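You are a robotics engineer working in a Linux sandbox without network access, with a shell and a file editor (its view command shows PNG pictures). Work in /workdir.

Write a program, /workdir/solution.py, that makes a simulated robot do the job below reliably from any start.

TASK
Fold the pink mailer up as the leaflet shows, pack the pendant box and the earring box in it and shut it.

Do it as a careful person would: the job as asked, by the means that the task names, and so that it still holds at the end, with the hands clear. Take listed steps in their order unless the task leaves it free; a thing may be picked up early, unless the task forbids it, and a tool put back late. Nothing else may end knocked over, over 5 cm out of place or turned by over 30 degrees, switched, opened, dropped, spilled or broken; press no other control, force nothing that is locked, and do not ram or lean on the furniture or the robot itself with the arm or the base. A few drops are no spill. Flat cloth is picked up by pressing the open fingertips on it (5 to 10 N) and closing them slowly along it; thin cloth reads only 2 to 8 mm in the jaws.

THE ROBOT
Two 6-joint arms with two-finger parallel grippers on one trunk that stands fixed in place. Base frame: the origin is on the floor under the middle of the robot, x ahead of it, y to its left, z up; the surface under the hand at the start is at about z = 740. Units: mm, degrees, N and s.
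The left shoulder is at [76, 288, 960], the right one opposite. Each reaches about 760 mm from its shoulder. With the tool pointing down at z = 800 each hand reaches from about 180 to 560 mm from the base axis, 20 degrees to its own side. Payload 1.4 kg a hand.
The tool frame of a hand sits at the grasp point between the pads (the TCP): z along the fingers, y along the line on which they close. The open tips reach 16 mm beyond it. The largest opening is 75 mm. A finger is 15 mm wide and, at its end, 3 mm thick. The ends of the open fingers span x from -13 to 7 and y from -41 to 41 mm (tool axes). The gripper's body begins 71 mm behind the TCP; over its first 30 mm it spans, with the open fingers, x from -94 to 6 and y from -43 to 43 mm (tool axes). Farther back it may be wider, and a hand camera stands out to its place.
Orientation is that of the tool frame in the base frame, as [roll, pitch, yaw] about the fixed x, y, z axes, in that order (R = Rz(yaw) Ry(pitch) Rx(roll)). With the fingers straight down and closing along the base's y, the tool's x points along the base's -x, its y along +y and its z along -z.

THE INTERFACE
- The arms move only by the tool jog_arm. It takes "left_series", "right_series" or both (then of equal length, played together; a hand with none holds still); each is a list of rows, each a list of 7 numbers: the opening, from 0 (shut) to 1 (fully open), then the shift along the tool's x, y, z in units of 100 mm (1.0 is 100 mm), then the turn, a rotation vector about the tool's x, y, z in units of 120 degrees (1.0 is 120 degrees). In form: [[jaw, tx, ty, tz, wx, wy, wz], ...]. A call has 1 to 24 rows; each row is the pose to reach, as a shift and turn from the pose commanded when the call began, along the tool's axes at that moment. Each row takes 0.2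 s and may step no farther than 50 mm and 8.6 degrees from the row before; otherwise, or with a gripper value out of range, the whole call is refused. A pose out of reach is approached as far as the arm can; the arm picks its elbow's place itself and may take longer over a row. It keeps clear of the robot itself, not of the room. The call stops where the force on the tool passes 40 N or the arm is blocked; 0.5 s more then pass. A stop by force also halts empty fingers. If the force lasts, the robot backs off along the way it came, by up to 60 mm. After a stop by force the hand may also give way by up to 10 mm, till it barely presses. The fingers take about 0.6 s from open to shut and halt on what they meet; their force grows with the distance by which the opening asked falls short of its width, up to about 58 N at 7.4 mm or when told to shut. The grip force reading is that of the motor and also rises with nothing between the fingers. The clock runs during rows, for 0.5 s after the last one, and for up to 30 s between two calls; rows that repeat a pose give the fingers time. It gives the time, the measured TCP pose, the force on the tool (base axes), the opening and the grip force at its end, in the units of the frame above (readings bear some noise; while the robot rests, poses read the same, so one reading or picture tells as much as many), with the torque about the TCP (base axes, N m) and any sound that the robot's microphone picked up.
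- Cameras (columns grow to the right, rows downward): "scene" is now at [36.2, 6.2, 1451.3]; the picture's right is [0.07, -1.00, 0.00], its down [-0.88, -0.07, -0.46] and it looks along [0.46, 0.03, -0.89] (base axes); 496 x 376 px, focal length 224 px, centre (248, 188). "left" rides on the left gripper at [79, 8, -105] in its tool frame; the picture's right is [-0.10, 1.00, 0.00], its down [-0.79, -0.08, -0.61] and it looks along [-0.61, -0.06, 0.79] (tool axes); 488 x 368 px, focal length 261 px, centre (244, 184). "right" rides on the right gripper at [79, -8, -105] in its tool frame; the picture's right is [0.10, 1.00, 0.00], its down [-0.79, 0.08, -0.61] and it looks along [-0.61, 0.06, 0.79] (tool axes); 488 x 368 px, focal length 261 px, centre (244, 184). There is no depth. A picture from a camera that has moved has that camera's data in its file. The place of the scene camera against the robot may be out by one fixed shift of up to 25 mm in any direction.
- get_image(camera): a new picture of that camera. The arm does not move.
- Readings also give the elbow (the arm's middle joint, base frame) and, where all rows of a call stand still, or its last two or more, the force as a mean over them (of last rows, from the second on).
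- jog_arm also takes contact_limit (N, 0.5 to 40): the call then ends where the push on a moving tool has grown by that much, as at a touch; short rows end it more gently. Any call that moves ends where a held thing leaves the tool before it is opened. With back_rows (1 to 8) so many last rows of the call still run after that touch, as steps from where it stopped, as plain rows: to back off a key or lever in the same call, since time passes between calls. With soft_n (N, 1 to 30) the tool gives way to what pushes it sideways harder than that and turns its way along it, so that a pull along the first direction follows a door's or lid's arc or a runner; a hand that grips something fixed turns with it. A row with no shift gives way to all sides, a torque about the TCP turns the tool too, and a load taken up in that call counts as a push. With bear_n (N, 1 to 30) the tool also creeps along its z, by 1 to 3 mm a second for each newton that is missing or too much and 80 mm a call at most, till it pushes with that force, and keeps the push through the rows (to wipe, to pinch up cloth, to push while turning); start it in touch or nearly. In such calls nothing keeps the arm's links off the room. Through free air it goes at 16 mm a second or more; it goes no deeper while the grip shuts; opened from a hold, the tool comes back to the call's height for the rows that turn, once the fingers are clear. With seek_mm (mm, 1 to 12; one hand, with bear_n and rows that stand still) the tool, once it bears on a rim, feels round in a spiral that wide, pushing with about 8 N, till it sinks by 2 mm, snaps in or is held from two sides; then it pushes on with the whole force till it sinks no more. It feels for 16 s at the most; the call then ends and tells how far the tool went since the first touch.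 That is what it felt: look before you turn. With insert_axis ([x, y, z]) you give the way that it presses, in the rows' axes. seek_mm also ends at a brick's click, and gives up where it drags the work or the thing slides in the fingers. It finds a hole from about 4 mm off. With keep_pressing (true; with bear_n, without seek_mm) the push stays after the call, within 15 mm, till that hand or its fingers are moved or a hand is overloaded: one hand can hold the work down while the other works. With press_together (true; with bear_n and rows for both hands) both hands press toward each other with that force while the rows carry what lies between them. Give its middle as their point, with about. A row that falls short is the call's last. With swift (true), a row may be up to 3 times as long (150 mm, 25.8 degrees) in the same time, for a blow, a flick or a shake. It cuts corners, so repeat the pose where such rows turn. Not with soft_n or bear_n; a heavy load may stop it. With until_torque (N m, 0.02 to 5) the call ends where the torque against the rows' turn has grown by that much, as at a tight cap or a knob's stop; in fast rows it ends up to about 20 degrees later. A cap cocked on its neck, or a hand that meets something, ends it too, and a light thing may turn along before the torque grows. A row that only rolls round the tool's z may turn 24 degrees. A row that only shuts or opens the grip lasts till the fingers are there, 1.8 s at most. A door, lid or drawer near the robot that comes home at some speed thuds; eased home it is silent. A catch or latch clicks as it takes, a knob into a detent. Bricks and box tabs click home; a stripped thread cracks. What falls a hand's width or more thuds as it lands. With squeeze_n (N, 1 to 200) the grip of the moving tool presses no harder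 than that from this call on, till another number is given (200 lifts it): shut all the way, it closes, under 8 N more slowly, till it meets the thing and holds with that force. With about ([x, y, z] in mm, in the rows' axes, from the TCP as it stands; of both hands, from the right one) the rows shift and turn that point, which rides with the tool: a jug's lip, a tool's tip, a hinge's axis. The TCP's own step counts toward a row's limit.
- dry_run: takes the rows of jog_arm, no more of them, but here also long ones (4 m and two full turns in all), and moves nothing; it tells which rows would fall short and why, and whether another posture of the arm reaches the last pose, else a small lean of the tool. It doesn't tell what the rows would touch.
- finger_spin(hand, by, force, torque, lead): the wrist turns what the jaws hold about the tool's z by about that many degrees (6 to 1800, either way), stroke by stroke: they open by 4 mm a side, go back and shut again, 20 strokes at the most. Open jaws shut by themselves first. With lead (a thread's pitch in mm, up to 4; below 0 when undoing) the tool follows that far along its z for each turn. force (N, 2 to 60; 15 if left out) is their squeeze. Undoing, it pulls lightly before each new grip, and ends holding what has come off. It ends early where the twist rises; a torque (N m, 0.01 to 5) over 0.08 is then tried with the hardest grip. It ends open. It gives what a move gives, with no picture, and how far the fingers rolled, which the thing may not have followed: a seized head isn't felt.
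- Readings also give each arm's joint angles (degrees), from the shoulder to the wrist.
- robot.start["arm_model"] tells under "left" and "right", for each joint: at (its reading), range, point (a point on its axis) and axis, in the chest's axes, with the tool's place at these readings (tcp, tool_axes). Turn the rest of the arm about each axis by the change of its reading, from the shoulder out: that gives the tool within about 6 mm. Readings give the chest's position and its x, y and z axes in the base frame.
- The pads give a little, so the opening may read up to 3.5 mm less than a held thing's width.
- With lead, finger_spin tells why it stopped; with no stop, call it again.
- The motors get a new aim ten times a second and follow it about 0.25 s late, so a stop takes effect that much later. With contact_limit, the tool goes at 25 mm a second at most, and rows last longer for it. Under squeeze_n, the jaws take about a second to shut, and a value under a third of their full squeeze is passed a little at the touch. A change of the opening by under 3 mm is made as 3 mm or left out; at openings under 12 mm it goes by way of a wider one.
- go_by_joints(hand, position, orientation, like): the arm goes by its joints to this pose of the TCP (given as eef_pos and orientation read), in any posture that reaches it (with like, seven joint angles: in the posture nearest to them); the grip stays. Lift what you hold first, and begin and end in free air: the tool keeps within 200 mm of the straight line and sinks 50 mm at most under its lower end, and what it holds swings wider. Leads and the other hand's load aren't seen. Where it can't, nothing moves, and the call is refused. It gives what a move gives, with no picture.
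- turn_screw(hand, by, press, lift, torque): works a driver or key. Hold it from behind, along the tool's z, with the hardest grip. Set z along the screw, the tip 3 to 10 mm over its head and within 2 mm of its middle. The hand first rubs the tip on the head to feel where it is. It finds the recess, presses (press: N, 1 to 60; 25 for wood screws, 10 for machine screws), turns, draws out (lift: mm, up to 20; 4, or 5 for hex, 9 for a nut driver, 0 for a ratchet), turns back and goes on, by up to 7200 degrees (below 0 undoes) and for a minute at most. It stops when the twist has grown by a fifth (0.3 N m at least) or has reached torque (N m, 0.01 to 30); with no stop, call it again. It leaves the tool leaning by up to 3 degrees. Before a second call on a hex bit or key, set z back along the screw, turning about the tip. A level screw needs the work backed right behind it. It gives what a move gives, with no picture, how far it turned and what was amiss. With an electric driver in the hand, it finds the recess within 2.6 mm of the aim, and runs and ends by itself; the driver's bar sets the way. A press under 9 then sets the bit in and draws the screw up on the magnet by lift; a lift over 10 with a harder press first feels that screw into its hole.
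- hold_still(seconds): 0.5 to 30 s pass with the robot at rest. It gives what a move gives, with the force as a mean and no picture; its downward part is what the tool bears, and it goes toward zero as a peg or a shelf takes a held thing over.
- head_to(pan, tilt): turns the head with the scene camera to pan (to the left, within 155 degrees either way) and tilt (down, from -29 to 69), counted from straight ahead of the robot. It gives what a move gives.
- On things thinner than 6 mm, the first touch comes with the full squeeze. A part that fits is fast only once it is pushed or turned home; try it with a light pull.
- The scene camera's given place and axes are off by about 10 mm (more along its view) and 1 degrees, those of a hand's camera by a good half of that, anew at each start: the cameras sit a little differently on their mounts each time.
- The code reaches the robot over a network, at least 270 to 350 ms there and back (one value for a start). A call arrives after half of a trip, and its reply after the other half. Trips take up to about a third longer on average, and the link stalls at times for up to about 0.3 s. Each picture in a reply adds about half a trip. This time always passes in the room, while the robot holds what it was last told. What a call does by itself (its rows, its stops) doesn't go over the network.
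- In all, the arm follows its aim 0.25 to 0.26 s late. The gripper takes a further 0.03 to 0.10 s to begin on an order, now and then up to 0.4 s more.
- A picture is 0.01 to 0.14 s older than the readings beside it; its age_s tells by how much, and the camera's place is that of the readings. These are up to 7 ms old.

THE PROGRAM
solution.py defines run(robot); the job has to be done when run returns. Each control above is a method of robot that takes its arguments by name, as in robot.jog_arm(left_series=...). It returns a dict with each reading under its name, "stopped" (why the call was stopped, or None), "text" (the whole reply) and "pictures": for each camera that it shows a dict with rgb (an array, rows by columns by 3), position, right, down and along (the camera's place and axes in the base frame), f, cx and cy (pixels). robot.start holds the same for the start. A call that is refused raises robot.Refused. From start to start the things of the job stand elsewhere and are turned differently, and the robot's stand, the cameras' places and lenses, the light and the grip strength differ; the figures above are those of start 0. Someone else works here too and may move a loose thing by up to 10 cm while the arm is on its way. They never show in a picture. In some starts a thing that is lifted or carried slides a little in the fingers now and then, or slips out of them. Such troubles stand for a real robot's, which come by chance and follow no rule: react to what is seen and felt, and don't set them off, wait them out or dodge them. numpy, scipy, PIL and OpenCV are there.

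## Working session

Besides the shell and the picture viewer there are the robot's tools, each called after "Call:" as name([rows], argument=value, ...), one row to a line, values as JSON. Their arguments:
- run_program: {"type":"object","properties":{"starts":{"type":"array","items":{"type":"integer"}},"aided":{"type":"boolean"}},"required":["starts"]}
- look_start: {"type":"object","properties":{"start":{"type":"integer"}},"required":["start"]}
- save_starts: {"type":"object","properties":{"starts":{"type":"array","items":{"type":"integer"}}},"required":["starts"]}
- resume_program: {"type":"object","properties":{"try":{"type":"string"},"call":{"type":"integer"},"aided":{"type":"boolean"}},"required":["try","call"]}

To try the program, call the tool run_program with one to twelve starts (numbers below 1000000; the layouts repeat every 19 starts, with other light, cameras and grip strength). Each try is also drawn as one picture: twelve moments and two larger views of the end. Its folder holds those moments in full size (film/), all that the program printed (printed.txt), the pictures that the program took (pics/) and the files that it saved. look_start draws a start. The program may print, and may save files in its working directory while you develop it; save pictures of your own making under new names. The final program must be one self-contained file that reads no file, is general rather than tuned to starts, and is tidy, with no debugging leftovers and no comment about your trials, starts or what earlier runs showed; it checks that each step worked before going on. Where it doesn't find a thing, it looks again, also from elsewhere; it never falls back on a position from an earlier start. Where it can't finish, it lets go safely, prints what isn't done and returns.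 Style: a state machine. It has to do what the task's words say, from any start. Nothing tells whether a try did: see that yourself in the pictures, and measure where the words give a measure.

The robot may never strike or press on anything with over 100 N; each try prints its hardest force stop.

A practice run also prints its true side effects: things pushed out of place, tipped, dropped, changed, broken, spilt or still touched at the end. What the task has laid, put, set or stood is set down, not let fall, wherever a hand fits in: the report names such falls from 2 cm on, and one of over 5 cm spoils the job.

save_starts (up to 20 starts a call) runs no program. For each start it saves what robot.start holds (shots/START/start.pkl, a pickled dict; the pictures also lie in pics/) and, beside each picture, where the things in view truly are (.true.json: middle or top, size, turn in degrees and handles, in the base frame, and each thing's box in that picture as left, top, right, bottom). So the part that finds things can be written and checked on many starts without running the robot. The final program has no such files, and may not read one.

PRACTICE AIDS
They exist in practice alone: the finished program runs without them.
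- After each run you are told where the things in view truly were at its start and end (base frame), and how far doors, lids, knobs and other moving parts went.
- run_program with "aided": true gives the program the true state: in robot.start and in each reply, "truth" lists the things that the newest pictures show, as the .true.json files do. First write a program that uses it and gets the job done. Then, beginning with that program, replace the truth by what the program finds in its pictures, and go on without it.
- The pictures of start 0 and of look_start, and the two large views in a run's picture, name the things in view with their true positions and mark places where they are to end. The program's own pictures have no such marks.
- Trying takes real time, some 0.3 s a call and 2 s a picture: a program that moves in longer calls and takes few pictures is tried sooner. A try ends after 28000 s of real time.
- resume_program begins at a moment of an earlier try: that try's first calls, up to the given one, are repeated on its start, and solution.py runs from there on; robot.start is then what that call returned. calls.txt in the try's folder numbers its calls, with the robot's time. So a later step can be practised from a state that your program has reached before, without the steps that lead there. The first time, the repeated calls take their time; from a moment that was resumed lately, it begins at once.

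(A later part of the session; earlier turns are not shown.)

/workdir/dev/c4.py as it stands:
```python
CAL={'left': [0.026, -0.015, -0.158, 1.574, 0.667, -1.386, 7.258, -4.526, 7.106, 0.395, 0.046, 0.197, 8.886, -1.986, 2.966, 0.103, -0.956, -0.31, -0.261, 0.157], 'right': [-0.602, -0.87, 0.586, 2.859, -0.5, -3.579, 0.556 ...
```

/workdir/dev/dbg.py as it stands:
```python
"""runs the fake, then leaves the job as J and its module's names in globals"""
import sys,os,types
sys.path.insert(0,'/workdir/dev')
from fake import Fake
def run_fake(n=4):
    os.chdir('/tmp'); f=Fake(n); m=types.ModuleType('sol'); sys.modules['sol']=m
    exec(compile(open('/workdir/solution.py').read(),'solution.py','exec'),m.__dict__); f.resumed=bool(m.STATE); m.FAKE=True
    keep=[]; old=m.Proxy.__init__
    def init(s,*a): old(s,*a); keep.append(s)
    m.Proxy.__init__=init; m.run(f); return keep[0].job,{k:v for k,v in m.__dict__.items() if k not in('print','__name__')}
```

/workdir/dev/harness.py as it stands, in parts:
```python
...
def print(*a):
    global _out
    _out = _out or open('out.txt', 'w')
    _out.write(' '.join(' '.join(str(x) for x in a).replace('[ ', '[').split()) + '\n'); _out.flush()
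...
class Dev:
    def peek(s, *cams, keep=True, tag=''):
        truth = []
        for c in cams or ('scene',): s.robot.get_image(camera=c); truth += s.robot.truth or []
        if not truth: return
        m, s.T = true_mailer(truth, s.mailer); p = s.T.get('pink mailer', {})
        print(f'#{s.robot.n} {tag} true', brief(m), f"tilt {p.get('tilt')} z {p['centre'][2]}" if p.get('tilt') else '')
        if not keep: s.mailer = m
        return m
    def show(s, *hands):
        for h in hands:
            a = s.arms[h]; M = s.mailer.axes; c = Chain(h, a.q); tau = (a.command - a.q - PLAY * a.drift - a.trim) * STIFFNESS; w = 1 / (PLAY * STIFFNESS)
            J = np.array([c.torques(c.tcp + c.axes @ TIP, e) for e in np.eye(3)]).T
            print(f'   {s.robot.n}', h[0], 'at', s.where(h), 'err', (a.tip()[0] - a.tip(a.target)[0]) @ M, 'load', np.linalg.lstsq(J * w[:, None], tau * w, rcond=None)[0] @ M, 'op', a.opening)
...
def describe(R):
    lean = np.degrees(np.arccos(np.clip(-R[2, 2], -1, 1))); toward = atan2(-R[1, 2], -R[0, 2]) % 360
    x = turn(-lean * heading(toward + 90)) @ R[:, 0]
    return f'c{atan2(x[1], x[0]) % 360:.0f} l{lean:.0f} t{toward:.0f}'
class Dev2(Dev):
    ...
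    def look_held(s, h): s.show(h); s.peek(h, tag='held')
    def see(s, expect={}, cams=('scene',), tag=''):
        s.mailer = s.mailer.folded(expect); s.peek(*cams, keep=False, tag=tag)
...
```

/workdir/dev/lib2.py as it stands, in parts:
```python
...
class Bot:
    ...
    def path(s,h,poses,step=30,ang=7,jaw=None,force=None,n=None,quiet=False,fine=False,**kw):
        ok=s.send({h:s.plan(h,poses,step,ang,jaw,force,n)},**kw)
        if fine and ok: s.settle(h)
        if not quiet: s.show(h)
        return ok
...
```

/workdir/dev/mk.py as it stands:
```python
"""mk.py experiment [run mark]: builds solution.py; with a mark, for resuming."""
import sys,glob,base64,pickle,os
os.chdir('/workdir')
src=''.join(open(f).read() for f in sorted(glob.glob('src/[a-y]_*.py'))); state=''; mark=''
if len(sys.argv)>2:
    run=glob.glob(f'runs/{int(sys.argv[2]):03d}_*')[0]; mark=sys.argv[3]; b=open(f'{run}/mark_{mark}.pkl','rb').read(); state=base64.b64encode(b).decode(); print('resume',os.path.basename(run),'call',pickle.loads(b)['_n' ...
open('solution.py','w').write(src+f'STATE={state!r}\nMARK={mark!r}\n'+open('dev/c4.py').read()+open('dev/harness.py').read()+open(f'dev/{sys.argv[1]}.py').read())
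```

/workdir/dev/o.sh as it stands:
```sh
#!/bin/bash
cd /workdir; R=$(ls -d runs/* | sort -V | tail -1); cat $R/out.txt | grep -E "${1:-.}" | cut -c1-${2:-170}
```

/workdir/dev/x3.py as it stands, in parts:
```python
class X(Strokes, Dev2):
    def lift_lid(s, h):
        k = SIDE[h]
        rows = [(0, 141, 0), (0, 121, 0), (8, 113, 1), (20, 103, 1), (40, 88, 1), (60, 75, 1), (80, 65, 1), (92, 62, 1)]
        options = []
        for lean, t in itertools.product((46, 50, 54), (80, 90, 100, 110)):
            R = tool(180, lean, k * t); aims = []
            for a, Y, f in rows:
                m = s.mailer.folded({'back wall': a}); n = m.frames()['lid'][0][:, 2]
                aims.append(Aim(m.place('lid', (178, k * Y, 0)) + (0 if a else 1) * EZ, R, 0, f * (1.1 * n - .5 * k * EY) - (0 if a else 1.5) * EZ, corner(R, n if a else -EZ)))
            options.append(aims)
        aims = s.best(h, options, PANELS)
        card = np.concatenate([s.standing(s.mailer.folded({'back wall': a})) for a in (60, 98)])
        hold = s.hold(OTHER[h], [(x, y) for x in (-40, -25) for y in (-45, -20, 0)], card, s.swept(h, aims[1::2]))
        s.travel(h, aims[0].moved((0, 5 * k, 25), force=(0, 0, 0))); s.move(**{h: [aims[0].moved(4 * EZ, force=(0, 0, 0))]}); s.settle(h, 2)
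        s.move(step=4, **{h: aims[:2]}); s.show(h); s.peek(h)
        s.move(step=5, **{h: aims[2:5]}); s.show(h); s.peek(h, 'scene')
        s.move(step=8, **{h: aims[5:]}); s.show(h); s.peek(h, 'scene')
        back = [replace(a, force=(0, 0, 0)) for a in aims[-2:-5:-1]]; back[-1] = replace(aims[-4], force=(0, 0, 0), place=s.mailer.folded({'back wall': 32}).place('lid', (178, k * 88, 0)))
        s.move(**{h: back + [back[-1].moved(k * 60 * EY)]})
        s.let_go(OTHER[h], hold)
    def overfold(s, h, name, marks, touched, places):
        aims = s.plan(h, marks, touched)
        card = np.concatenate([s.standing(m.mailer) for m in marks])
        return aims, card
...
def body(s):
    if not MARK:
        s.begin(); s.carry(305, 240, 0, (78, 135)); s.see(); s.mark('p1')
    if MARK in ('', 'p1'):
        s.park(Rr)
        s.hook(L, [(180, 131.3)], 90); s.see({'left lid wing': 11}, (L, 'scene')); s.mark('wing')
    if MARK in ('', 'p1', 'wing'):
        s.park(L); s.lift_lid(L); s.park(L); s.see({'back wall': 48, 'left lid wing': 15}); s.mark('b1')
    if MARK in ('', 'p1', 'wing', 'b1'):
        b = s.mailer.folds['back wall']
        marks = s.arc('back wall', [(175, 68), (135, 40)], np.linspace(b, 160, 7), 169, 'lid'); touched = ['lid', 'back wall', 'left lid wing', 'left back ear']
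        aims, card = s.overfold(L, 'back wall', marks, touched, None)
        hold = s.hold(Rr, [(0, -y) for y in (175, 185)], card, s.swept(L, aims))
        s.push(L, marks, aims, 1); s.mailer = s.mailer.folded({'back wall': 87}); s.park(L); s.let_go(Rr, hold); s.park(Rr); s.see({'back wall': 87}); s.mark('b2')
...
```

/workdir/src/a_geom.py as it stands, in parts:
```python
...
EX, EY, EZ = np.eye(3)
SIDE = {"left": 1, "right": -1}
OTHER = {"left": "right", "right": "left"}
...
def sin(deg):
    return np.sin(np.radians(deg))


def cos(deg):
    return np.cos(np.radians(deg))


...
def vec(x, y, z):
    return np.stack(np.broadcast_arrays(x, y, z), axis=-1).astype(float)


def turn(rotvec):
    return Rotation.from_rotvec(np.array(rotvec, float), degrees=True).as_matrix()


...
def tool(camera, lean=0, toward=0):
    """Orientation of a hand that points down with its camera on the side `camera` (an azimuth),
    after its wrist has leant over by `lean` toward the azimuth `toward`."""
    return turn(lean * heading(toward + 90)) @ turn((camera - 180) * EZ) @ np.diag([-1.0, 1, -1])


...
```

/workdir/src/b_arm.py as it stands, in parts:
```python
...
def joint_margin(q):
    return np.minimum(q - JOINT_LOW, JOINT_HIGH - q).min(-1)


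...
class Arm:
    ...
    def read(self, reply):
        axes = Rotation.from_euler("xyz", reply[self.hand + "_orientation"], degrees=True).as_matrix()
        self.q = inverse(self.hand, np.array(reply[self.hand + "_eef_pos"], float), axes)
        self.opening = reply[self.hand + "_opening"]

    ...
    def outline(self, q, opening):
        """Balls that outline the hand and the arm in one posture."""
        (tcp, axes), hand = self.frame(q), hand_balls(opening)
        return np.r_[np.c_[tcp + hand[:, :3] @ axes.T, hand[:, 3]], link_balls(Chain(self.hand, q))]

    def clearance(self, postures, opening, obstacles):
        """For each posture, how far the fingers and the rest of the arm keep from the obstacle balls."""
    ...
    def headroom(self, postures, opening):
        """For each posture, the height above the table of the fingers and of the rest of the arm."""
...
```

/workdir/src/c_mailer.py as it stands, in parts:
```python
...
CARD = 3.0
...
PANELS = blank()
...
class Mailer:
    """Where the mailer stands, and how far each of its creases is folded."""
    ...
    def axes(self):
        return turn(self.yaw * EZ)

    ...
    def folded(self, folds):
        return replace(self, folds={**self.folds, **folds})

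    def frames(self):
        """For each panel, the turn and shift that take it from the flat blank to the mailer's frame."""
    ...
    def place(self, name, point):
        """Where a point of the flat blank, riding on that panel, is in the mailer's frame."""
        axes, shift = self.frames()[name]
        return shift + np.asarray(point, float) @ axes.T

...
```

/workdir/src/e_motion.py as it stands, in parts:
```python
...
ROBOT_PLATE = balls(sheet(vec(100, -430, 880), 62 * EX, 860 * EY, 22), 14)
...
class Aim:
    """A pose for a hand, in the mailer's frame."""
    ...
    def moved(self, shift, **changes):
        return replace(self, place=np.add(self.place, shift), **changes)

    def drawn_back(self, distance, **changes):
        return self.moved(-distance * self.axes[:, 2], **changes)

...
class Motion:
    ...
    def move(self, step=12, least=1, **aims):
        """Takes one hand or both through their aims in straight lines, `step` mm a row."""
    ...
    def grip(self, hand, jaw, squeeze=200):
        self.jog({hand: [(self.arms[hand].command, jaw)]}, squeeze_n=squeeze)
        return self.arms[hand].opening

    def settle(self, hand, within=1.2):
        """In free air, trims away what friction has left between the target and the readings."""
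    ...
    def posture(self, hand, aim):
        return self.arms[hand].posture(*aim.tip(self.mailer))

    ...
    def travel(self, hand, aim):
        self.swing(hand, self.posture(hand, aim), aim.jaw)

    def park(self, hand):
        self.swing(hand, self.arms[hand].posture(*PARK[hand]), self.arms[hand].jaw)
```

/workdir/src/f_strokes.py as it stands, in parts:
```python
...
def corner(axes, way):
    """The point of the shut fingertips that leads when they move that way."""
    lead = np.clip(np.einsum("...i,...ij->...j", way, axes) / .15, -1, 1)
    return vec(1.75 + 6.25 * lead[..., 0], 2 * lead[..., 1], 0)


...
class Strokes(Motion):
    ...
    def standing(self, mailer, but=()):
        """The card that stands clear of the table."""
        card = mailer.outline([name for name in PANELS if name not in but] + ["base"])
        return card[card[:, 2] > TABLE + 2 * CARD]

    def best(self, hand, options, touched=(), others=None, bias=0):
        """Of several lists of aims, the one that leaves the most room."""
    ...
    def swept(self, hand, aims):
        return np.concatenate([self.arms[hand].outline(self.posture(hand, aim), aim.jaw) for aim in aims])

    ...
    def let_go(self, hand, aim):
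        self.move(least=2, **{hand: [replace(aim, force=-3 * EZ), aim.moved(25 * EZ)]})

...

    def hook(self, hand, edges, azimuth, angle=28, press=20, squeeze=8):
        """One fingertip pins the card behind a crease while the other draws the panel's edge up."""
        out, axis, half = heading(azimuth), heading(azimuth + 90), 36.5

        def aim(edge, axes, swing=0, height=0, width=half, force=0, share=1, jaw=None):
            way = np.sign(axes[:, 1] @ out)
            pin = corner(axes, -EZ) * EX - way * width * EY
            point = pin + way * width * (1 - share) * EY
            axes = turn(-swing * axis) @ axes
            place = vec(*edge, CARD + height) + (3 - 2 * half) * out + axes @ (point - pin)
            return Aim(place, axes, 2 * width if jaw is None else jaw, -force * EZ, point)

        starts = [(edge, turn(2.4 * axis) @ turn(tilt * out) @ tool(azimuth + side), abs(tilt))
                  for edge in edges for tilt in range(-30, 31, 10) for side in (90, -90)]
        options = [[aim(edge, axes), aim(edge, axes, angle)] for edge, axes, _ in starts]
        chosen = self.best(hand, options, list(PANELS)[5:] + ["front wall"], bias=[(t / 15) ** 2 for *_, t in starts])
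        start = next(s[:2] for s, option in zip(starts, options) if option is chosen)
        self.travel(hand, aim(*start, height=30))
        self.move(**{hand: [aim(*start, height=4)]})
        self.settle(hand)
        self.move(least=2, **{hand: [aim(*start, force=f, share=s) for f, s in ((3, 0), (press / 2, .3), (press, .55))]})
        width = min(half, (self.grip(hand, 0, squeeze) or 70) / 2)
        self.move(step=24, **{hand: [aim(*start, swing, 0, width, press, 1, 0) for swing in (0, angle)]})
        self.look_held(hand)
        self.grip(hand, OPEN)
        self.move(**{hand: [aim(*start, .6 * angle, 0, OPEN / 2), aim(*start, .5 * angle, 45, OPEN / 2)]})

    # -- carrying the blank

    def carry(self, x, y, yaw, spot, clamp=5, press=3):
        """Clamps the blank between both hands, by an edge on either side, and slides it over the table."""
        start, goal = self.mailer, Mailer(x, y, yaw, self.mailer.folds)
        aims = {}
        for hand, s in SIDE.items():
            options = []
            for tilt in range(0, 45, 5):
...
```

Call:
run_program(starts=[4], aided=true)

```text
start 4: the program ran to its end; ended at 114 s after 46 calls; force stops 1, the hardest at 41 N; side effects: mailer left dust is still touched; mailer right inner is still touched; picture: runs/026_start4/film.png
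truly, at the start (base frame, mm): pink mailer middle [424.0, -25.0, 741.0], turned -105.0 degrees; pendant box middle [517.0, -282.0, 757.0], turned -56.0 degrees; pink mailer inside top [428.0, -26.0, 743.0], turned -105.0 degrees; earring box middle [430.0, -341.0, 757.0], turned -56.0 degrees; pink mailer left inner wall middle [472.0, 158.0, 741.0], turned to 0.0 degrees (shut 90.0, open 0.0); pink mailer left front ear middle [370.0, 101.0, 741.0], turned to -0.0 degrees (shut 90.0, open 0.0); pink mailer left wall top middle [463.0, 125.0, 741.0], turned to 0.0 degrees (shut 90.0, open 0.0); pink mailer left outer wall middle [454.0, 91.0, 741.0], turned to -0.0 degrees (shut 90.0, open 0.0); order board middle [476.0, -310.0, 744.0], turned -56.0 degrees; pink mailer right inner wall middle [376.0, -208.0, 741.0], turned to 0.0 degrees (shut 90.0, open 0.0); pink mailer right wall top middle [384.0, -175.0, 741.0], turned to 0.0 degrees (shut 90.0, open 0.0); pink mailer front wall middle [341.0, -3.0, 741.0], turned to 0.0 degrees (shut 90.0, open 0.0)
truly, at the end (base frame, mm): pink mailer middle [315.0, 235.0, 742.0], turned -92.0 degrees; pendant box middle [517.0, -282.0, 757.0], turned -56.0 degrees; pink mailer inside top [319.0, 235.0, 743.0], turned -92.0 degrees; earring box middle [430.0, -341.0, 757.0], turned -56.0 degrees; pink mailer right inner wall middle [307.0, 46.0, 742.0], turned to 0.5 degrees (shut 90.0, open 0.0); pink mailer left lid wing middle [488.0, 329.0, 743.0], turned to 4.9 degrees (shut 90.0, open 0.0); pink mailer right wall top middle [309.0, 81.0, 742.0], turned to -0.4 degrees (shut 90.0, open 0.0); pink mailer right outer wall middle [310.0, 115.0, 742.0], turned to -0.0 degrees (shut 90.0, open 0.0); pink mailer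 left back ear middle [403.0, 341.0, 742.0], turned to 0.4 degrees (shut 90.0, open 0.0); pink mailer lid middle [484.0, 229.0, 741.0], turned to 0.0 degrees (shut 90.0, open 0.0); pink mailer right front ear middle [226.0, 130.0, 742.0], turned to 0.2 degrees (shut 90.0, open 0.0); pink mailer back wall middle [400.0, 232.0, 742.0], turned to -0.0 degrees (shut 90.0, open 0.0); pink mailer right back ear middle [395.0, 123.0, 742.0], turned to 0.2 degrees (shut 90.0, open 0.0); pink mailer tuck flap middle [564.0, 226.0, 742.0], turned to 0.3 degrees (shut 90.0, open 0.0); pink mailer left outer wall middle [319.0, 355.0, 742.0], turned to 0.1 degrees (shut 90.0, open 0.0); pink mailer left wall top middle [321.0, 390.0, 742.0], turned to -0.0 degrees (shut 90.0, open 0.0)
truly, parts that move: pink mailer left inner wall turns from 90 (shut) to 0 (open) degrees: 0 at the start, 0 to 0 on the way, -0 at the end; pink mailer left front ear turns from 90 (shut) to 0 (open) degrees: -0 at the start, -0 to 0.1 on the way, 0.1 at the end; pink mailer left wall top turns from 90 (shut) to 0 (open) degrees: 0 at the start, 0 to 0 on the way, -0 at the end; pink mailer left outer wall turns from 90 (shut) to 0 (open) degrees: -0 at the start, -0 to 0.3 on the way, 0.1 at the end; pink mailer right inner wall turns from 90 (shut) to 0 (open) degrees: 0 at the start, 0 to 0.7 on the way, 0.5 at the end; pink mailer right wall top turns from 90 (shut) to 0 (open) degrees: 0 at the start, -0.4 to 0 on the way, -0.4 at the end; pink mailer front wall turns from 90 (shut) to 0 (open) degrees: 0 at the start, -0.6 to 0 on the way, -0.3 at the end; pink mailer left back ear turns from 90 (shut) to 0 (open) degrees: 0 at the start, 0 to 0.4 on the way, 0.4 at the end
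FAILED ine 450, in take
    raise Trouble(f"an arm stopped: {reply['stopped'] or 'it fell short of its aim'}")
<run_path>.Trouble: an arm stopped: stopped in row 1 (left hand): the force on the tool passed its limit at 41 N (the readings are from after the stop); the commanded pose is now the measured one
```

```bash
cd /workdir; dev/o.sh . 220
```

```text
#1 true 423.8 -24.9 -14.7
plan l cost 0.6 ['c179 l15 t132', 'c194 l15 t146'] jm [26 60] [78. 136.5 0. ]
plan r cost 0.0 ['c180 l11 t270', 'c195 l11 t285'] jm [53 35] [ 78. -136.5 0. ]
5 l at [81.3 141.9 2.2] err [-4. 5.4 0.9] load [0.8 -7.5 -4.7] op 0.0
5 r at [ 77.1 -123.1 1.7] err [-0.8 13.4 1.8] load [0.4 4.3 -1.7] op 0.0
7 l at [86. 129.6 2.2] err [0.7 -6.9 0.9] load [-1.9 -1.6 -2.3] op 0.0
7 r at [ 86.7 -137.9 1.5] err [8.8 -1.3 1.5] load [-1.9 8.9 -2.6] op 0.0
#9 true 315.4 237.0 -1.7
== mark p1 call 9 t=27
plan l cost 0.0 ['c180 l2 t90', 'c180 l26 t270'] jm [36 34] [180. 61.3 3. ]
15 l at [179.8 92.2 12.8] err [-1.9 -1. -5.4] load [ 0.7 1.4 -16.5] op 60.5
#16 held true 315.0 236.6 -1.8 lw=32
#20 true 314.3 236.2 -2.0 lw=11
== mark wing call 20 t=51
plan l cost 0.0 ['c180 l46 t110', 'c180 l46 t110', 'c180 l46 t110', 'c180 l46 t110', 'c180 l46 t110', 'c180 l46 t110', 'c180 l46 t110', 'c180 l46 t110'] jm [32 37 39 37 37 37 38 38] [178. 141. 1.]
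plan r cost 8.7 ['c270 l20 t270'] jm [39] [-40. -45. 3.]
29 l at [187.1 131. 4.1] err [1.6 10.7 -0.3] load [0.9 -2.5 -3.2] op 0.0
#30 true 314.3 236.0 -2.0 lw=11
31 l at [151.8 85.9 82. ] err [-6. -4.3 1.4] load [0.1 0.1 1. ] op 0.0
#33 true 314.6 236.0 -2.0 lw=32
34 l at [51.1 58.6 125.7] err [-7.9 -4.9 -1. ] load [-0.3 0.6 0.7] op 0.0
#36 true 314.8 236.0 -2.0 lw=32
#40 true 314.5 235.8 -2.0 lw=15
== mark b1 call 40 t=95
plan l cost [25. 25.9 20.6 2.4 0. 0. 0. ] ['c240 l0 t180', 'c240 l12 t120', 'c240 l24 t60', 'c210 l24 t60', 'c240 l36 t60', 'c240 l46 t60', 'c240 l46 t60'] jm [48 48 11 17 17 17 26] back [40 40 34 3 0 0 0]
plan r cost 0.0 ['c135 l30 t315'] jm [29] [ 0. -185. 3.]
TEXT 46 stopped in row 1 (left hand): the force on the tool passed its limit at 41 N (the readings are from after the stop); the commanded pose is now the measured one None []
rk(L); s.let_go(Rr, hold); s.park(Rr); s.see({'back wall': 87}); s.mark('b2') ~~~~~~^^^^^^^^^^^^^^^^^^^ File "solution.py", line 886, in push s.travel(h, first); s.settle(h, 2.5) ~~~~~~~~^^^^^^^^ File "solution.py", line
```

```bash
cd /workdir; ls runs/026_start4/pics | tr '\n' ' '; cat dev/mont.py; python3 dev/mont.py v/a.png 3 1 $(ls runs/026_start4/pics/*.png | sort -V | sed -n 8,13p)
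```

```text
000_left.json 000_left.png 000_right.json 000_right.png 000_scene.json 000_scene.png 001_scene.json 001_scene.png 012_scene.json 012_scene.png 021_left.json 021_left.png 025_left.json 025_left.png 026_scene.json 026_scene.png 039_left.json 039_left.png 042_left.json 042_left.png 043_scene.json 043_scene.png 045_left.json 045_left.png 046_scene.json 046_scene.png 051_scene.json 051_scene.png import sys
from PIL import Image, ImageDraw
def mont(files,out,cols=3,scale=1.0):
    ims=[Image.open(f).convert('RGB') for f in files]
    w=int(max(i.width for i in ims)*scale);h=int(max(i.height for i in ims)*scale)
    W=Image.new('RGB',(w*min(cols,len(ims)),h*((len(ims)+cols-1)//cols)))
    for i,(m,f) in enumerate(zip(ims,files)):
        m=m.resize((int(m.width*scale),int(m.height*scale)),Image.LANCZOS)
        ImageDraw.Draw(m).text((3,3),f.split('/')[-1],fill=(255,255,0))
        W.paste(m,((i%cols)*w,(i//cols)*h))
    W.save(out)
if __name__=='__main__':
    mont(sys.argv[4:],sys.argv[1],int(sys.argv[2]),float(sys.argv[3]))
```

View /workdir/v/a.png

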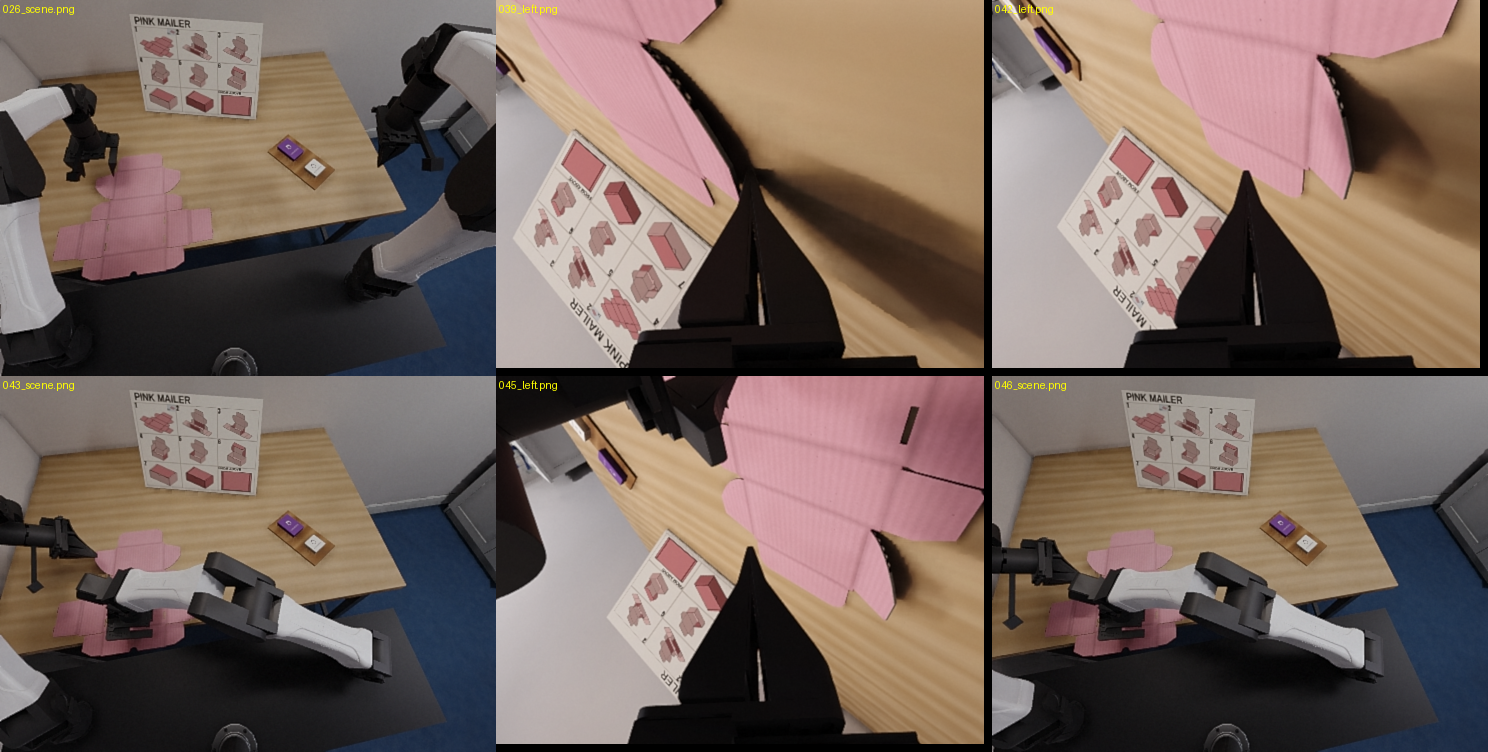

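```bash
cd /workdir; python3 - <<'EOF'
p='src/f_strokes.py'; s=open(p).read()
a=s.index('    # -- carrying the blank')
s=s[:a]+'''    def scoop(self, name, edge, depth, slope, axes):
        """Aims that slip one finger under a panel's raised edge, tilt the panel to `slope` and close on it."""
        panel, jaw = PANELS[name], 24
        edge, out = vec(*edge, 0), panel.outward
        lower = corner(axes, -EZ) * EX - np.sign(axes[2, 1]) * jaw / 2 * EY
        held = self.mailer.folded({name: slope}).place(name, edge - depth * out + CARD / 2 * EZ)
        aim = Aim(edge + 8 * out + 5 * EZ, axes, jaw, point=lower)
        return [aim, aim.moved(-22 * out, force=-out), replace(aim, place=held, force=EZ - out),
                Aim(held, axes, CARD + 2, EZ - out, lower * EX)]

    def pinch(self, hand, aims, squeeze=14):
        """Follows the aims with open fingers and shuts them on the card."""
        self.travel(hand, aims[0].drawn_back(12).moved(12 * EZ))
        self.move(**{hand: aims[:1]})
        self.settle(hand)
        self.move(step=4, **{hand: aims[1:]})
        opening = self.grip(hand, 0, squeeze)
        self.look_held(hand)
        return opening

    def riding(self, aim, name, before, after):
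        """Where an aim that rides on a panel comes to when the folds change."""
        (a, p), (b, q) = (self.mailer.folded(folds).frames()[name] for folds in (before, after))
        return replace(aim, place=b @ a.T @ (aim.place - p) + q, axes=b @ a.T @ aim.axes)

'''+s[a:]
s=s.replace("def hook(self, hand, edges, azimuth, angle=28,","def hook(self, hand, edges, azimuth, angle=38,")
s=s.replace("for swing in (0, angle)]})","for swing in (0, angle / 2, angle)]})")
open(p,'w').write(s)
p='dev/x3.py'; s=open(p).read()
a=s.index('    def lift_lid'); b=s.index('    def overfold')
s=s[:a]+'''    def lift_lid(s, h):
        k = SIDE[h]; wing = h + ' lid wing'; options = []
        def ride(aim, a):
            r = s.riding(aim, wing, {wing: 40}, {wing: 40, 'back wall': a, 'lid': 6 * min(1, a / 13)})
            return replace(r, jaw=0, force=1.1 * vec(-sin(a), 0, cos(a)))
        for skew in (-30, -15, 0, 15, 30):
            aims = s.scoop(wing, (180, k * 131.3), 24, 40, tool(180, 50, 90 * k) @ turn(skew * EY))
            options.append(aims + [ride(aims[-1], a) for a in (13, 30, 50, 70, 90)])
        aims = s.best(h, options, PANELS)
        card = np.concatenate([s.standing(s.mailer.folded({'back wall': a})) for a in (60, 98)])
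        hold = s.hold(OTHER[h], [(x, y) for x in (-40, -25) for y in (-45, -20, 0)], card, s.swept(h, aims[2::2]))
        s.pinch(h, aims[:4])
        s.move(step=10, **{h: aims[4:7]}); s.show(h); s.peek(h, 'scene')
        s.move(step=10, **{h: aims[7:]}); s.show(h); s.peek(h, 'scene')
        rest = replace(aims[6], force=(0, 0, 0))
        s.move(**{h: [replace(aims[7], force=(0, 0, 0)), rest]}); s.move(least=3, **{h: [replace(rest, jaw=40), rest.drawn_back(50, jaw=40)]})
        s.let_go(OTHER[h], hold)
'''+s[b:]
s=s.replace("s.park(L); s.lift_lid(L); s.park(L); s.see({'back wall': 48, 'left lid wing': 15})","s.park(L); s.lift_lid(L); s.see({'back wall': 48, 'left lid wing': 18}, (L, Rr, 'scene')); s.park(L)")
open(p,'w').write(s)
EOF
python3 dev/mk.py x3 26 p1; time python3 dev/fake.py 4; cat /tmp/out.txt | cut -c1-300
```

```text
resume 026_start4 call 9
FAILED e')); s.park(L); s.mark('b1')
               ~~~~~~~~~~^^^
  File "solution.py", line 893, in lift_lid
    aims = s.best(h, options, PANELS)
  File "solution.py", line 636, in best
    raise Trouble(f"the {hand} hand has no room for its stroke")
sol.Trouble: the left hand has no room for its stroke

fake end 9 calls 21 s
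plan l cost 0.0 ['c180 l2 t90', 'c180 l36 t270'] jm [36 29] [180. 61.3 3. ]
15 l at [181.7 89.8 23.4] err [-0. -0. -0.] load [ 0.9 1.1 -18.8] op 0.0
== mark wing call 20 t=18
Traceback (most recent call last): File "solution.py", line 865, in launch try: body(job) ~~~~^^^^^ File "solution.py", line 918, in body s.park(L); s.lift_lid(L); s.see({'back wall': 48, 'left lid wing': 18}, (L, Rr, 'scene')); s.park(L); s.mark('b1') ~~~~~~~~~~^^^ File "solution.py", line 893, in 
real	0m0.603s
user	0m0.696s
sys	0m0.051s
```

```bash
cd /workdir; cat > /tmp/t.py <<'EOF'
import sys; sys.path.insert(0,'/workdir/dev')
from dbg import *
s,g=run_fake(); globals().update(g)
k=1;wing='left lid wing'
for slope,lean in ((40,50),(30,58)):
 for skew in (-30,0,30):
  aims = s.scoop(wing, (180, k * 131.3), 24, slope, tool(180, lean, 90 * k) @ turn(skew * EY))
  print(slope,skew)
  for a in [aims[0]]+[s.riding(aims[-1], wing, {wing: slope}, {wing: slope, 'back wall': a, 'lid': 6}) for a in (30,60,90)]:
    q=s.posture(L,a); A=s.arms[L]
    print('  ',describe(a.axes),q,A.headroom(q[None],24)[1],A.clearance(q[None],24,ROBOT_PLATE)[1],A.clearance(q[None],24,s.mailer.outline())[1])
EOF
python3 /tmp/t.py 2>&1 | tail -30
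```

```text
40 -30
   c194 l56 t127 [-28.2  55.   90.1  22.7  33.8  -8.3] [24.1] [104.2] [33.3]
   c177 l81 t138 [-31.2  38.8 132.5 -50.9  16.9   9.2] [24.4] [97.5] [21.6]
   c156 l103 t137 [ -39.3   69.6  127.9 -172.9   14.1   83.4] [0.8] [51.9] [-2.]
   c122 l124 t127 [-47.1  84.  113.1 145.6  34.6 106. ] [-42.1] [25.8] [-23.4]
40 0
   c180 l50 t90 [-23.2  99.3  -0.3 106.6  45.1 -33.8] [29.9] [17.3] [73.6]
   c163 l59 t116 [-25.5  42.3  93.7  43.8  30.5 -43.2] [79.4] [125.6] [76.5]
   c146 l75 t127 [-34.6  24.4 124.   25.2  14.5 -64.3] [56.7] [79.5] [53.7]
   c125 l94 t130 [-48.4  54.2 121.6 112.1   9.9 159. ] [13.] [27.1] [10.3]
40 30
   c166 l56 t53 [-17.  141.6 -78.7 167.9  61.1 -44.6] [-24.8] [-27.1] [-26.8]
   c151 l42 t83 [-17.4  60.9  54.   85.4  52.1 -53. ] [108.2] [94.8] [116.7]
   c140 l47 t115 [-24.5  23.8 107.5  48.9  42.4 -65. ] [125.4] [123.6] [116.3]
   c127 l64 t132 [-39.3   4.9 141.1  29.4  25.5 -89.7] [78.3] [39.1] [77.]
30 -30
   c197 l63 t124 [-30.1  60.4  84.1  28.9  26.7  -9.9] [16.6] [94.] [26.4]
   c176 l86 t133 [-32.4  45.9 126.5 -55.1   9.1  16.2] [14.5] [106.3] [11.8]
   c151 l106 t130 [-39.1  74.3 110.6 173.5  15.  113.1] [-4.2] [64.6] [-6.6]
   c113 l123 t119 [-45.7  82.8 104.7 146.   36.4 116.9] [-35.4] [44.7] [-17.7]
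30 0
   c180 l58 t90 [-24.8 109.1 -15.1 120.5  39.7 -41.2] [25.] [-4.6] [59.2]
   c160 l65 t110 [-26.8  52.9  79.8  62.5  25.7 -57. ] [64.6] [108.2] [61.7]
   c140 l78 t120 [-34.8  38.2 105.5  61.9  13.3 -94.9] [49.2] [101.6] [46.4]
   c117 l93 t122 [-46.8  54.1 113.6 111.2  15.9 167.7] [14.9] [56.2] [11.9]
30 30
   c163 l63 t56 [-18.1 148.7 -89.7 178.4  57.6 -52.4] [-43.5] [-18.7] [-31.1]
   c146 l48 t80 [-18.6  72.8  35.3 100.7  49.1 -63. ] [97.4] [72.5] [106.2]
   c133 l50 t106 [-25.3  31.8  97.7  61.6  40.4 -77.4] [116.7] [129.2] [114.]
   c119 l63 t125 [ -38.8   13.   131.    45.7   26.6 -106.1] [80.5] [56.1] [78.2]
```

```bash
cd /workdir; cat > /tmp/t.py <<'EOF'
import sys; sys.path.insert(0,'/workdir/dev')
from dbg import *
s,g=run_fake(); globals().update(g)
for h,k in SIDE.items():
 wing=h+' lid wing'
 for cx in (300,380):
  s.mailer=Mailer(cx,240,0); print(h,cx)
  for skew in (-30,-15,0,15,30,45):
   aims = s.scoop(wing, (180, k * 131.3), 24, 40, tool(180, 50, 90 * k) @ turn(skew * EY)); o=[]
   for a in [aims[0]]+[s.riding(aims[-1], wing, {wing: 40}, {wing: 40, 'back wall': a, 'lid': 6}) for a in (30,60,90)]:
    q=s.posture(h,a); A=s.arms[h]
    o.append('%4.0f %4.0f %4.0f'%(joint_margin(q),A.headroom(q[None],24)[1][0],A.clearance(q[None],24,ROBOT_PLATE)[1][0]))
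   print('%4d'%skew,' | '.join(o))
EOF
python3 /tmp/t.py 2>&1 | tail -28
```

```text
left 300
 -30   32   24  109 |   14   24   80 |  -93    1   42 |  -52  -40    9
 -15   31   28   85 |   19   53  118 |   -1   29   40 |  -42   -9   18
   0  -12   29   30 |   29   79  130 |   12   57   64 |  -45   13   13
  15  -47   23  -11 |   25  101  119 |   27   88   92 |  -10   40   29
  30  -84   -1  -37 |    7  108  104 |   40  125  103 |   23   78   24
  45 -116  -51  -15 |  -13  113   79 |   31  156  120 |   32  118   35
left 380
 -30   33   24   88 |   20   24  121 |  -57    1   78 |  -77  -46   42
 -15  -17   28   25 |   21   53  123 |    7   29   86 |  -76   -9   65
   0  -67   33  -26 |   29   79  110 |   14   57  121 |  -88   13   63
  15 -113  -33  -21 |   13  101   88 |   27   88  137 |    9   40   41
  30 -157  -74  -40 |  -27  103   38 |   39  125  138 |   25   78   73
  45 -194   76   10 |  -62   97    3 |   25  156  131 |   42  118   92
right 300
 -30   53   24  106 |   15   24   67 |  -24    1   -1 |  -56  -29  -31
 -15   59   28   97 |   39   53  118 |    2   29   22 |  -39   -9  -46
   0   42   29   79 |   64   79  124 |   30   57   67 |  -13   13  -37
  15  -18   18   17 |   59  101  116 |   58   88   91 |   18   40  -15
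  30  -84    8  -44 |   26  108   86 |   76  125  100 |   49   78   20
  45 -156  -75  -49 |  -47  101    7 |   51  156  122 |   65  118   31
right 380
 -30   54   24   86 |   25   24  103 |  -14    1   60 |  -46  -29   23
 -15   32   28   68 |   50   53  109 |   10   29   88 |  -30   -9   13
   0  -27   30   10 |   55   79  104 |   37   57  116 |   -6   13   18
  15  -83   15  -40 |   27  101   83 |   66   88  130 |   23   40   54
  30 -158  -73  -38 |  -45   98   11 |   55  125  122 |   54   78   79
  45 -235   37  -25 | -109    7  -43 |   16  156   90 |   76  118   93
```

```bash
cd /workdir; python3 - <<'EOF'
p='dev/x3.py'; s=open(p).read()
s=s.replace("def ride(aim, a):","def ride(aim, a, twist):").replace("return replace(r, jaw=0, force","return replace(r, jaw=0, axes=r.axes @ turn(twist * a / 90 * EY), force")
s=s.replace("for skew in (-30, -15, 0, 15, 30):","for skew, twist in itertools.product((-35, -25, -15, -5), (30, 45, 60, 75)):").replace("ride(aims[-1], a)","ride(aims[-1], a, twist)").replace("s.pinch(h, aims[:4])","s.pinch(h, aims[:4], 5)")
open(p,'w').write(s)
EOF
python3 dev/mk.py x3 26 p1; time python3 dev/fake.py 4; cat /tmp/out.txt | cut -c1-300
```

```text
resume 026_start4 call 9
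fake end 36 calls 109 s
plan l cost 0.0 ['c180 l2 t90', 'c180 l36 t270'] jm [36 29] [180. 61.3 3. ]
15 l at [181.7 89.8 23.4] err [-0. -0. -0.] load [ 0.9 1.1 -18.8] op 0.0
== mark wing call 20 t=18
plan l cost 0.0 ['c197 l58 t132', 'c197 l58 t132', 'c197 l58 t132', 'c197 l58 t132', 'c184 l66 t131', 'c169 l70 t128', 'c153 l70 t126', 'c138 l70 t127', 'c127 l69 t132'] jm [31 32 33 32 24 19 17 18 18] [180. 139.3 5. ]
plan r cost 3.1 ['c270 l30 t270'] jm [58] [-40. -45. 3.]
29 l at [186.5 103.7 23.8] err [0. 0. 0.] load [-0.1 -1.1 1.2] op 0
31 l at [118. 100.4 119.5] err [-0. 0. 0.] load [-1. -0. 0.8] op 0.0
34 l at [29.6 97.6 132.6] err [-0. -0. 0.] load [-1.3 0. -0. ] op 0.0
== mark b1 call 43 t=58
plan l cost [5.9 1.7 0.8 0.5 0. 0. 0. ] ['c210 l46 t90', 'c210 l46 t90', 'c195 l24 t60', 'c195 l36 t60', 'c195 l36 t60', 'c195 l36 t60', 'c195 l36 t60'] jm [12 16 17 13 20 27 34] back [17 8 0 0 0 0 0]
plan r cost 0.0 ['c135 l30 t315'] jm [30] [ 0. -185. 3.]
51 l at [-22.5 38.1 32.2] err [-0. 0. 0.] load [-0.6 0. -1.7] op 0.0
51 l at [-22.5 38.1 32.2] err [-0. 0. 0.] load [-0.6 0. -1.7] op 0.0
== mark b2 call 59 t=109
real	0m5.162s
user	0m4.279s
sys	0m1.084s
```

```bash
cd /workdir; sed -i "s/        b = s.mailer.folds\['back wall'\]/        b = s.mailer.folds['back wall']; assert b > 25/" dev/x3.py; python3 dev/mk.py x3 26 p1
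```

```text
resume 026_start4 call 9
```

Call:
resume_program(try="026_start4", call=9, aided=true)

```text
start 4: the program ran to its end; ended at 119 s after 41 calls; force stops 0; side effects: mailer right inner is still touched; picture: runs/027_start4/film.png
truly, at the start (base frame, mm): pink mailer middle [424.0, -25.0, 741.0], turned -105.0 degrees; pendant box middle [517.0, -282.0, 757.0], turned -56.0 degrees; pink mailer inside top [428.0, -26.0, 743.0], turned -105.0 degrees; earring box middle [430.0, -341.0, 757.0], turned -56.0 degrees; pink mailer left inner wall middle [472.0, 158.0, 741.0], turned to 0.0 degrees (shut 90.0, open 0.0); pink mailer left front ear middle [370.0, 101.0, 741.0], turned to -0.0 degrees (shut 90.0, open 0.0); pink mailer left wall top middle [463.0, 125.0, 741.0], turned to 0.0 degrees (shut 90.0, open 0.0); pink mailer left outer wall middle [454.0, 91.0, 741.0], turned to -0.0 degrees (shut 90.0, open 0.0); order board middle [476.0, -310.0, 744.0], turned -56.0 degrees; pink mailer right inner wall middle [376.0, -208.0, 741.0], turned to 0.0 degrees (shut 90.0, open 0.0); pink mailer right wall top middle [384.0, -175.0, 741.0], turned to 0.0 degrees (shut 90.0, open 0.0); pink mailer front wall middle [341.0, -3.0, 741.0], turned to 0.0 degrees (shut 90.0, open 0.0)
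truly, at the end (base frame, mm): pink mailer middle [314.0, 235.0, 742.0], turned -92.0 degrees; pendant box middle [517.0, -282.0, 757.0], turned -56.0 degrees; pink mailer inside top [318.0, 235.0, 743.0], turned -92.0 degrees; earring box middle [430.0, -341.0, 757.0], turned -56.0 degrees; pink mailer right inner wall middle [307.0, 46.0, 742.0], turned to 0.5 degrees (shut 90.0, open 0.0); pink mailer right wall top middle [309.0, 81.0, 742.0], turned to -0.4 degrees (shut 90.0, open 0.0); pink mailer right outer wall middle [310.0, 115.0, 742.0], turned to -0.1 degrees (shut 90.0, open 0.0); pink mailer right back ear middle [387.0, 124.0, 761.0], turned to 0.2 degrees (shut 90.0, open 0.0); pink mailer right front ear middle [226.0, 129.0, 742.0], turned to 0.4 degrees (shut 90.0, open 0.0); pink mailer right lid wing middle [453.0, 130.0, 815.0], turned to 0.1 degrees (shut 90.0, open 0.0); pink mailer back wall middle [392.0, 233.0, 762.0], turned to 39.4 degrees (shut 90.0, open 0.0); pink mailer front wall middle [229.0, 238.0, 741.0], turned to -0.4 degrees (shut 90.0, open 0.0); pink mailer lid middle [457.0, 231.0, 815.0], turned to 0.6 degrees (shut 90.0, open 0.0); pink mailer tuck flap middle [518.0, 228.0, 867.0], turned to 0.3 degrees (shut 90.0, open 0.0); pink mailer left back ear middle [395.0, 341.0, 761.0], turned to 0.3 degrees (shut 90.0, open 0.0); pink mailer left front ear middle [233.0, 347.0, 741.0], turned to 0.1 degrees (shut 90.0, open 0.0)
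truly, parts that move: pink mailer left inner wall turns from 90 (shut) to 0 (open) degrees: 0 at the start, 0 to 0 on the way, -0 at the end; pink mailer left front ear turns from 90 (shut) to 0 (open) degrees: -0 at the start, -0 to 0.1 on the way, 0.1 at the end; pink mailer left wall top turns from 90 (shut) to 0 (open) degrees: 0 at the start, 0 to 0 on the way, -0 at the end; pink mailer left outer wall turns from 90 (shut) to 0 (open) degrees: -0 at the start, -0 to 0.2 on the way, 0.1 at the end; pink mailer right inner wall turns from 90 (shut) to 0 (open) degrees: 0 at the start, 0 to 0.5 on the way, 0.5 at the end; pink mailer right wall top turns from 90 (shut) to 0 (open) degrees: 0 at the start, -0.4 to 0 on the way, -0.4 at the end; pink mailer front wall turns from 90 (shut) to 0 (open) degrees: 0 at the start, -0.8 to 0 on the way, -0.4 at the end; pink mailer left back ear turns from 90 (shut) to 0 (open) degrees: 0 at the start, 0 to 0.3 on the way, 0.3 at the end
FAILED ^^^^^^^^^^
  File "solution.py", line 450, in take
    raise Trouble(f"an arm stopped: {reply['stopped'] or 'it fell short of its aim'}")
<run_path>.Trouble: an arm stopped: stopped in row 10 (left hand): the arm was blocked (forearm on something outside); the commanded pose is now the measured one
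```

```bash
cd /workdir; dev/o.sh . 220; head -14 runs/026_start4/calls.txt | cut -c1-150
```

```text
plan l cost 0.0 ['c180 l2 t90', 'c180 l36 t270'] jm [36 29] [180. 61.3 3. ]
16 l at [182.5 88. 15.9] err [0.8 -1.2 -7.1] load [ 0.5 0.6 -17.1] op 55.4
#17 held true 314.6 236.1 -2.1 lw=17
#21 true 314.1 235.7 -2.2 lw=17
== mark wing call 21 t=52
plan l cost 0.0 ['c197 l58 t132', 'c197 l58 t132', 'c197 l58 t132', 'c197 l58 t132', 'c184 l66 t131', 'c169 l70 t128', 'c153 l70 t126', 'c138 l70 t127', 'c127 l69 t132'] jm [31 32 33 32 24 19 17 18 18] [180. 139.3 5. ]
plan r cost 3.5 ['c270 l30 t270'] jm [58] [-40. -45. 3.]
31 l at [186.3 101.2 26.7] err [-0.2 -2.5 2.9] load [0.3 -0.8 0.3] op 2.7
#32 held true 314.0 235.8 -2.0 bw=4 L=-2 lw=39
33 l at [116.9 101.5 112.5] err [-1.1 1.1 -7. ] load [-2.5 0.3 2.7] op 3.1
#35 true 314.1 235.8 -2.0 bw=48 L=6 lw=41
36 l at [27.4 103.9 123.6] err [-2.2 6.3 -9. ] load [-2.4 -1.1 3.2] op 3.1
#38 true 314.2 235.8 -2.0 bw=89 L=5 lw=41
#44 true 313.9 235.0 -1.9 bw=40 lw=20
== mark b1 call 45 t=102
plan l cost [10. 3.4 1.2 0. 0. 0. 0. ] ['c225 l46 t90', 'c210 l46 t90', 'c180 l46 t90', 'c180 l55 t90', 'c180 l55 t90', 'c180 l55 t90', 'c180 l55 t90'] jm [12 16 20 18 24 30 37] back [22 11 5 0 0 0 0]
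plan r cost 0.0 ['c135 l30 t315'] jm [30] [ 0. -185. 3.]
TEXT 50 stopped in row 10 (left hand): the arm was blocked (forearm on something outside); the commanded pose is now the measured one None []
2.5) ~~~~~~~~^^^^^^^^^^ File "solution.py", line 566, in travel self.swing(hand, self.posture(hand, aim), aim.jaw) ~~~~~~~~~~^^^^^^^^^^^^^^^^^^^^^^^^^^^^^^^^^^^^^^^^ File "solution.py", line 563, in swing self.jog({hand:
1 0.2 s get_image
2 3.8 s jog_arm
3 8.1 s jog_arm
4 10.1 s jog_arm
5 12.8 s jog_arm
6 18.5 s jog_arm
7 24.1 s jog_arm
8 27.4 s jog_arm
9 27.8 s get_image
10 32.7 s jog_arm
11 35.6 s jog_arm
12 37.0 s jog_arm
13 39.0 s jog_arm
14 44.9 s jog_arm
```

```bash
cd /workdir; cat dev/top2.py; grep -n "eef_pos\|joint" runs/027_start4/*.txt | tail -5; python3 dev/mont.py v/a.png 4 0.75 $(for i in $(seq 0 18); do echo shots/$i/pics/000_scene.png; done) runs/027_start4/film/$(ls runs/027_start4/film | sort -V | tail -1)
```

```text
from flatfit import *
import json
ims=[]
for n in range(19):
    st=pickle.load(open(f'shots/{n}/start.pkl','rb')); p=st['pictures']['scene']; c,R=cam(p)
    X,Y=np.meshgrid(np.arange(1000,100,-3.),np.arange(600,-570,-3.),indexing='ij')
    u=proj(np.stack([X,Y,X*0+740],-1),c,R,p).astype('f4'); im=cv2.remap(p['rgb'],u[...,0],u[...,1],cv2.INTER_LINEAR)
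    T={t['name']:t for k in ('scene','left','right') for t in json.load(open(f'shots/{n}/pics/000_{k}.true.json'))['things']}
    px=lambda P:np.round(np.c_[(600-P[:,1])/3,(1000-P[:,0])/3]).astype(int)
    m=T['pink mailer']; M=Rz(m['yaw']+90)[:2,:2]; H=np.array([q for c_ in HALF[:8] for q in c_]); H=np.r_[H,H[::-1]*[1,-1]]
    cv2.polylines(im,[px(H@M.T+m['centre'][:2])],True,(255,0,255))
    o=T.get('order board')
    if o: cv2.polylines(im,[px(np.array([[55,105],[55,-105],[-55,-105],[-55,105]])@Rz(o['yaw'])[:2,:2].T+o['centre'][:2])],True,(0,255,0))
    for g in (200,400,600,800): cv2.line(im,(0,(1000-g)//3),(8,(1000-g)//3),(255,255,0))
    cv2.drawMarker(im,(200,200),(255,255,0),0,8); cv2.putText(im,str(n),(10,20),0,.7,(255,255,0),2); ims.append(im)
ims.append(im*0)
cv2.imwrite('v/a.png',np.vstack([np.hstack(ims[i:i+5]) for i in range(0,20,5)])[...,::-1])
```

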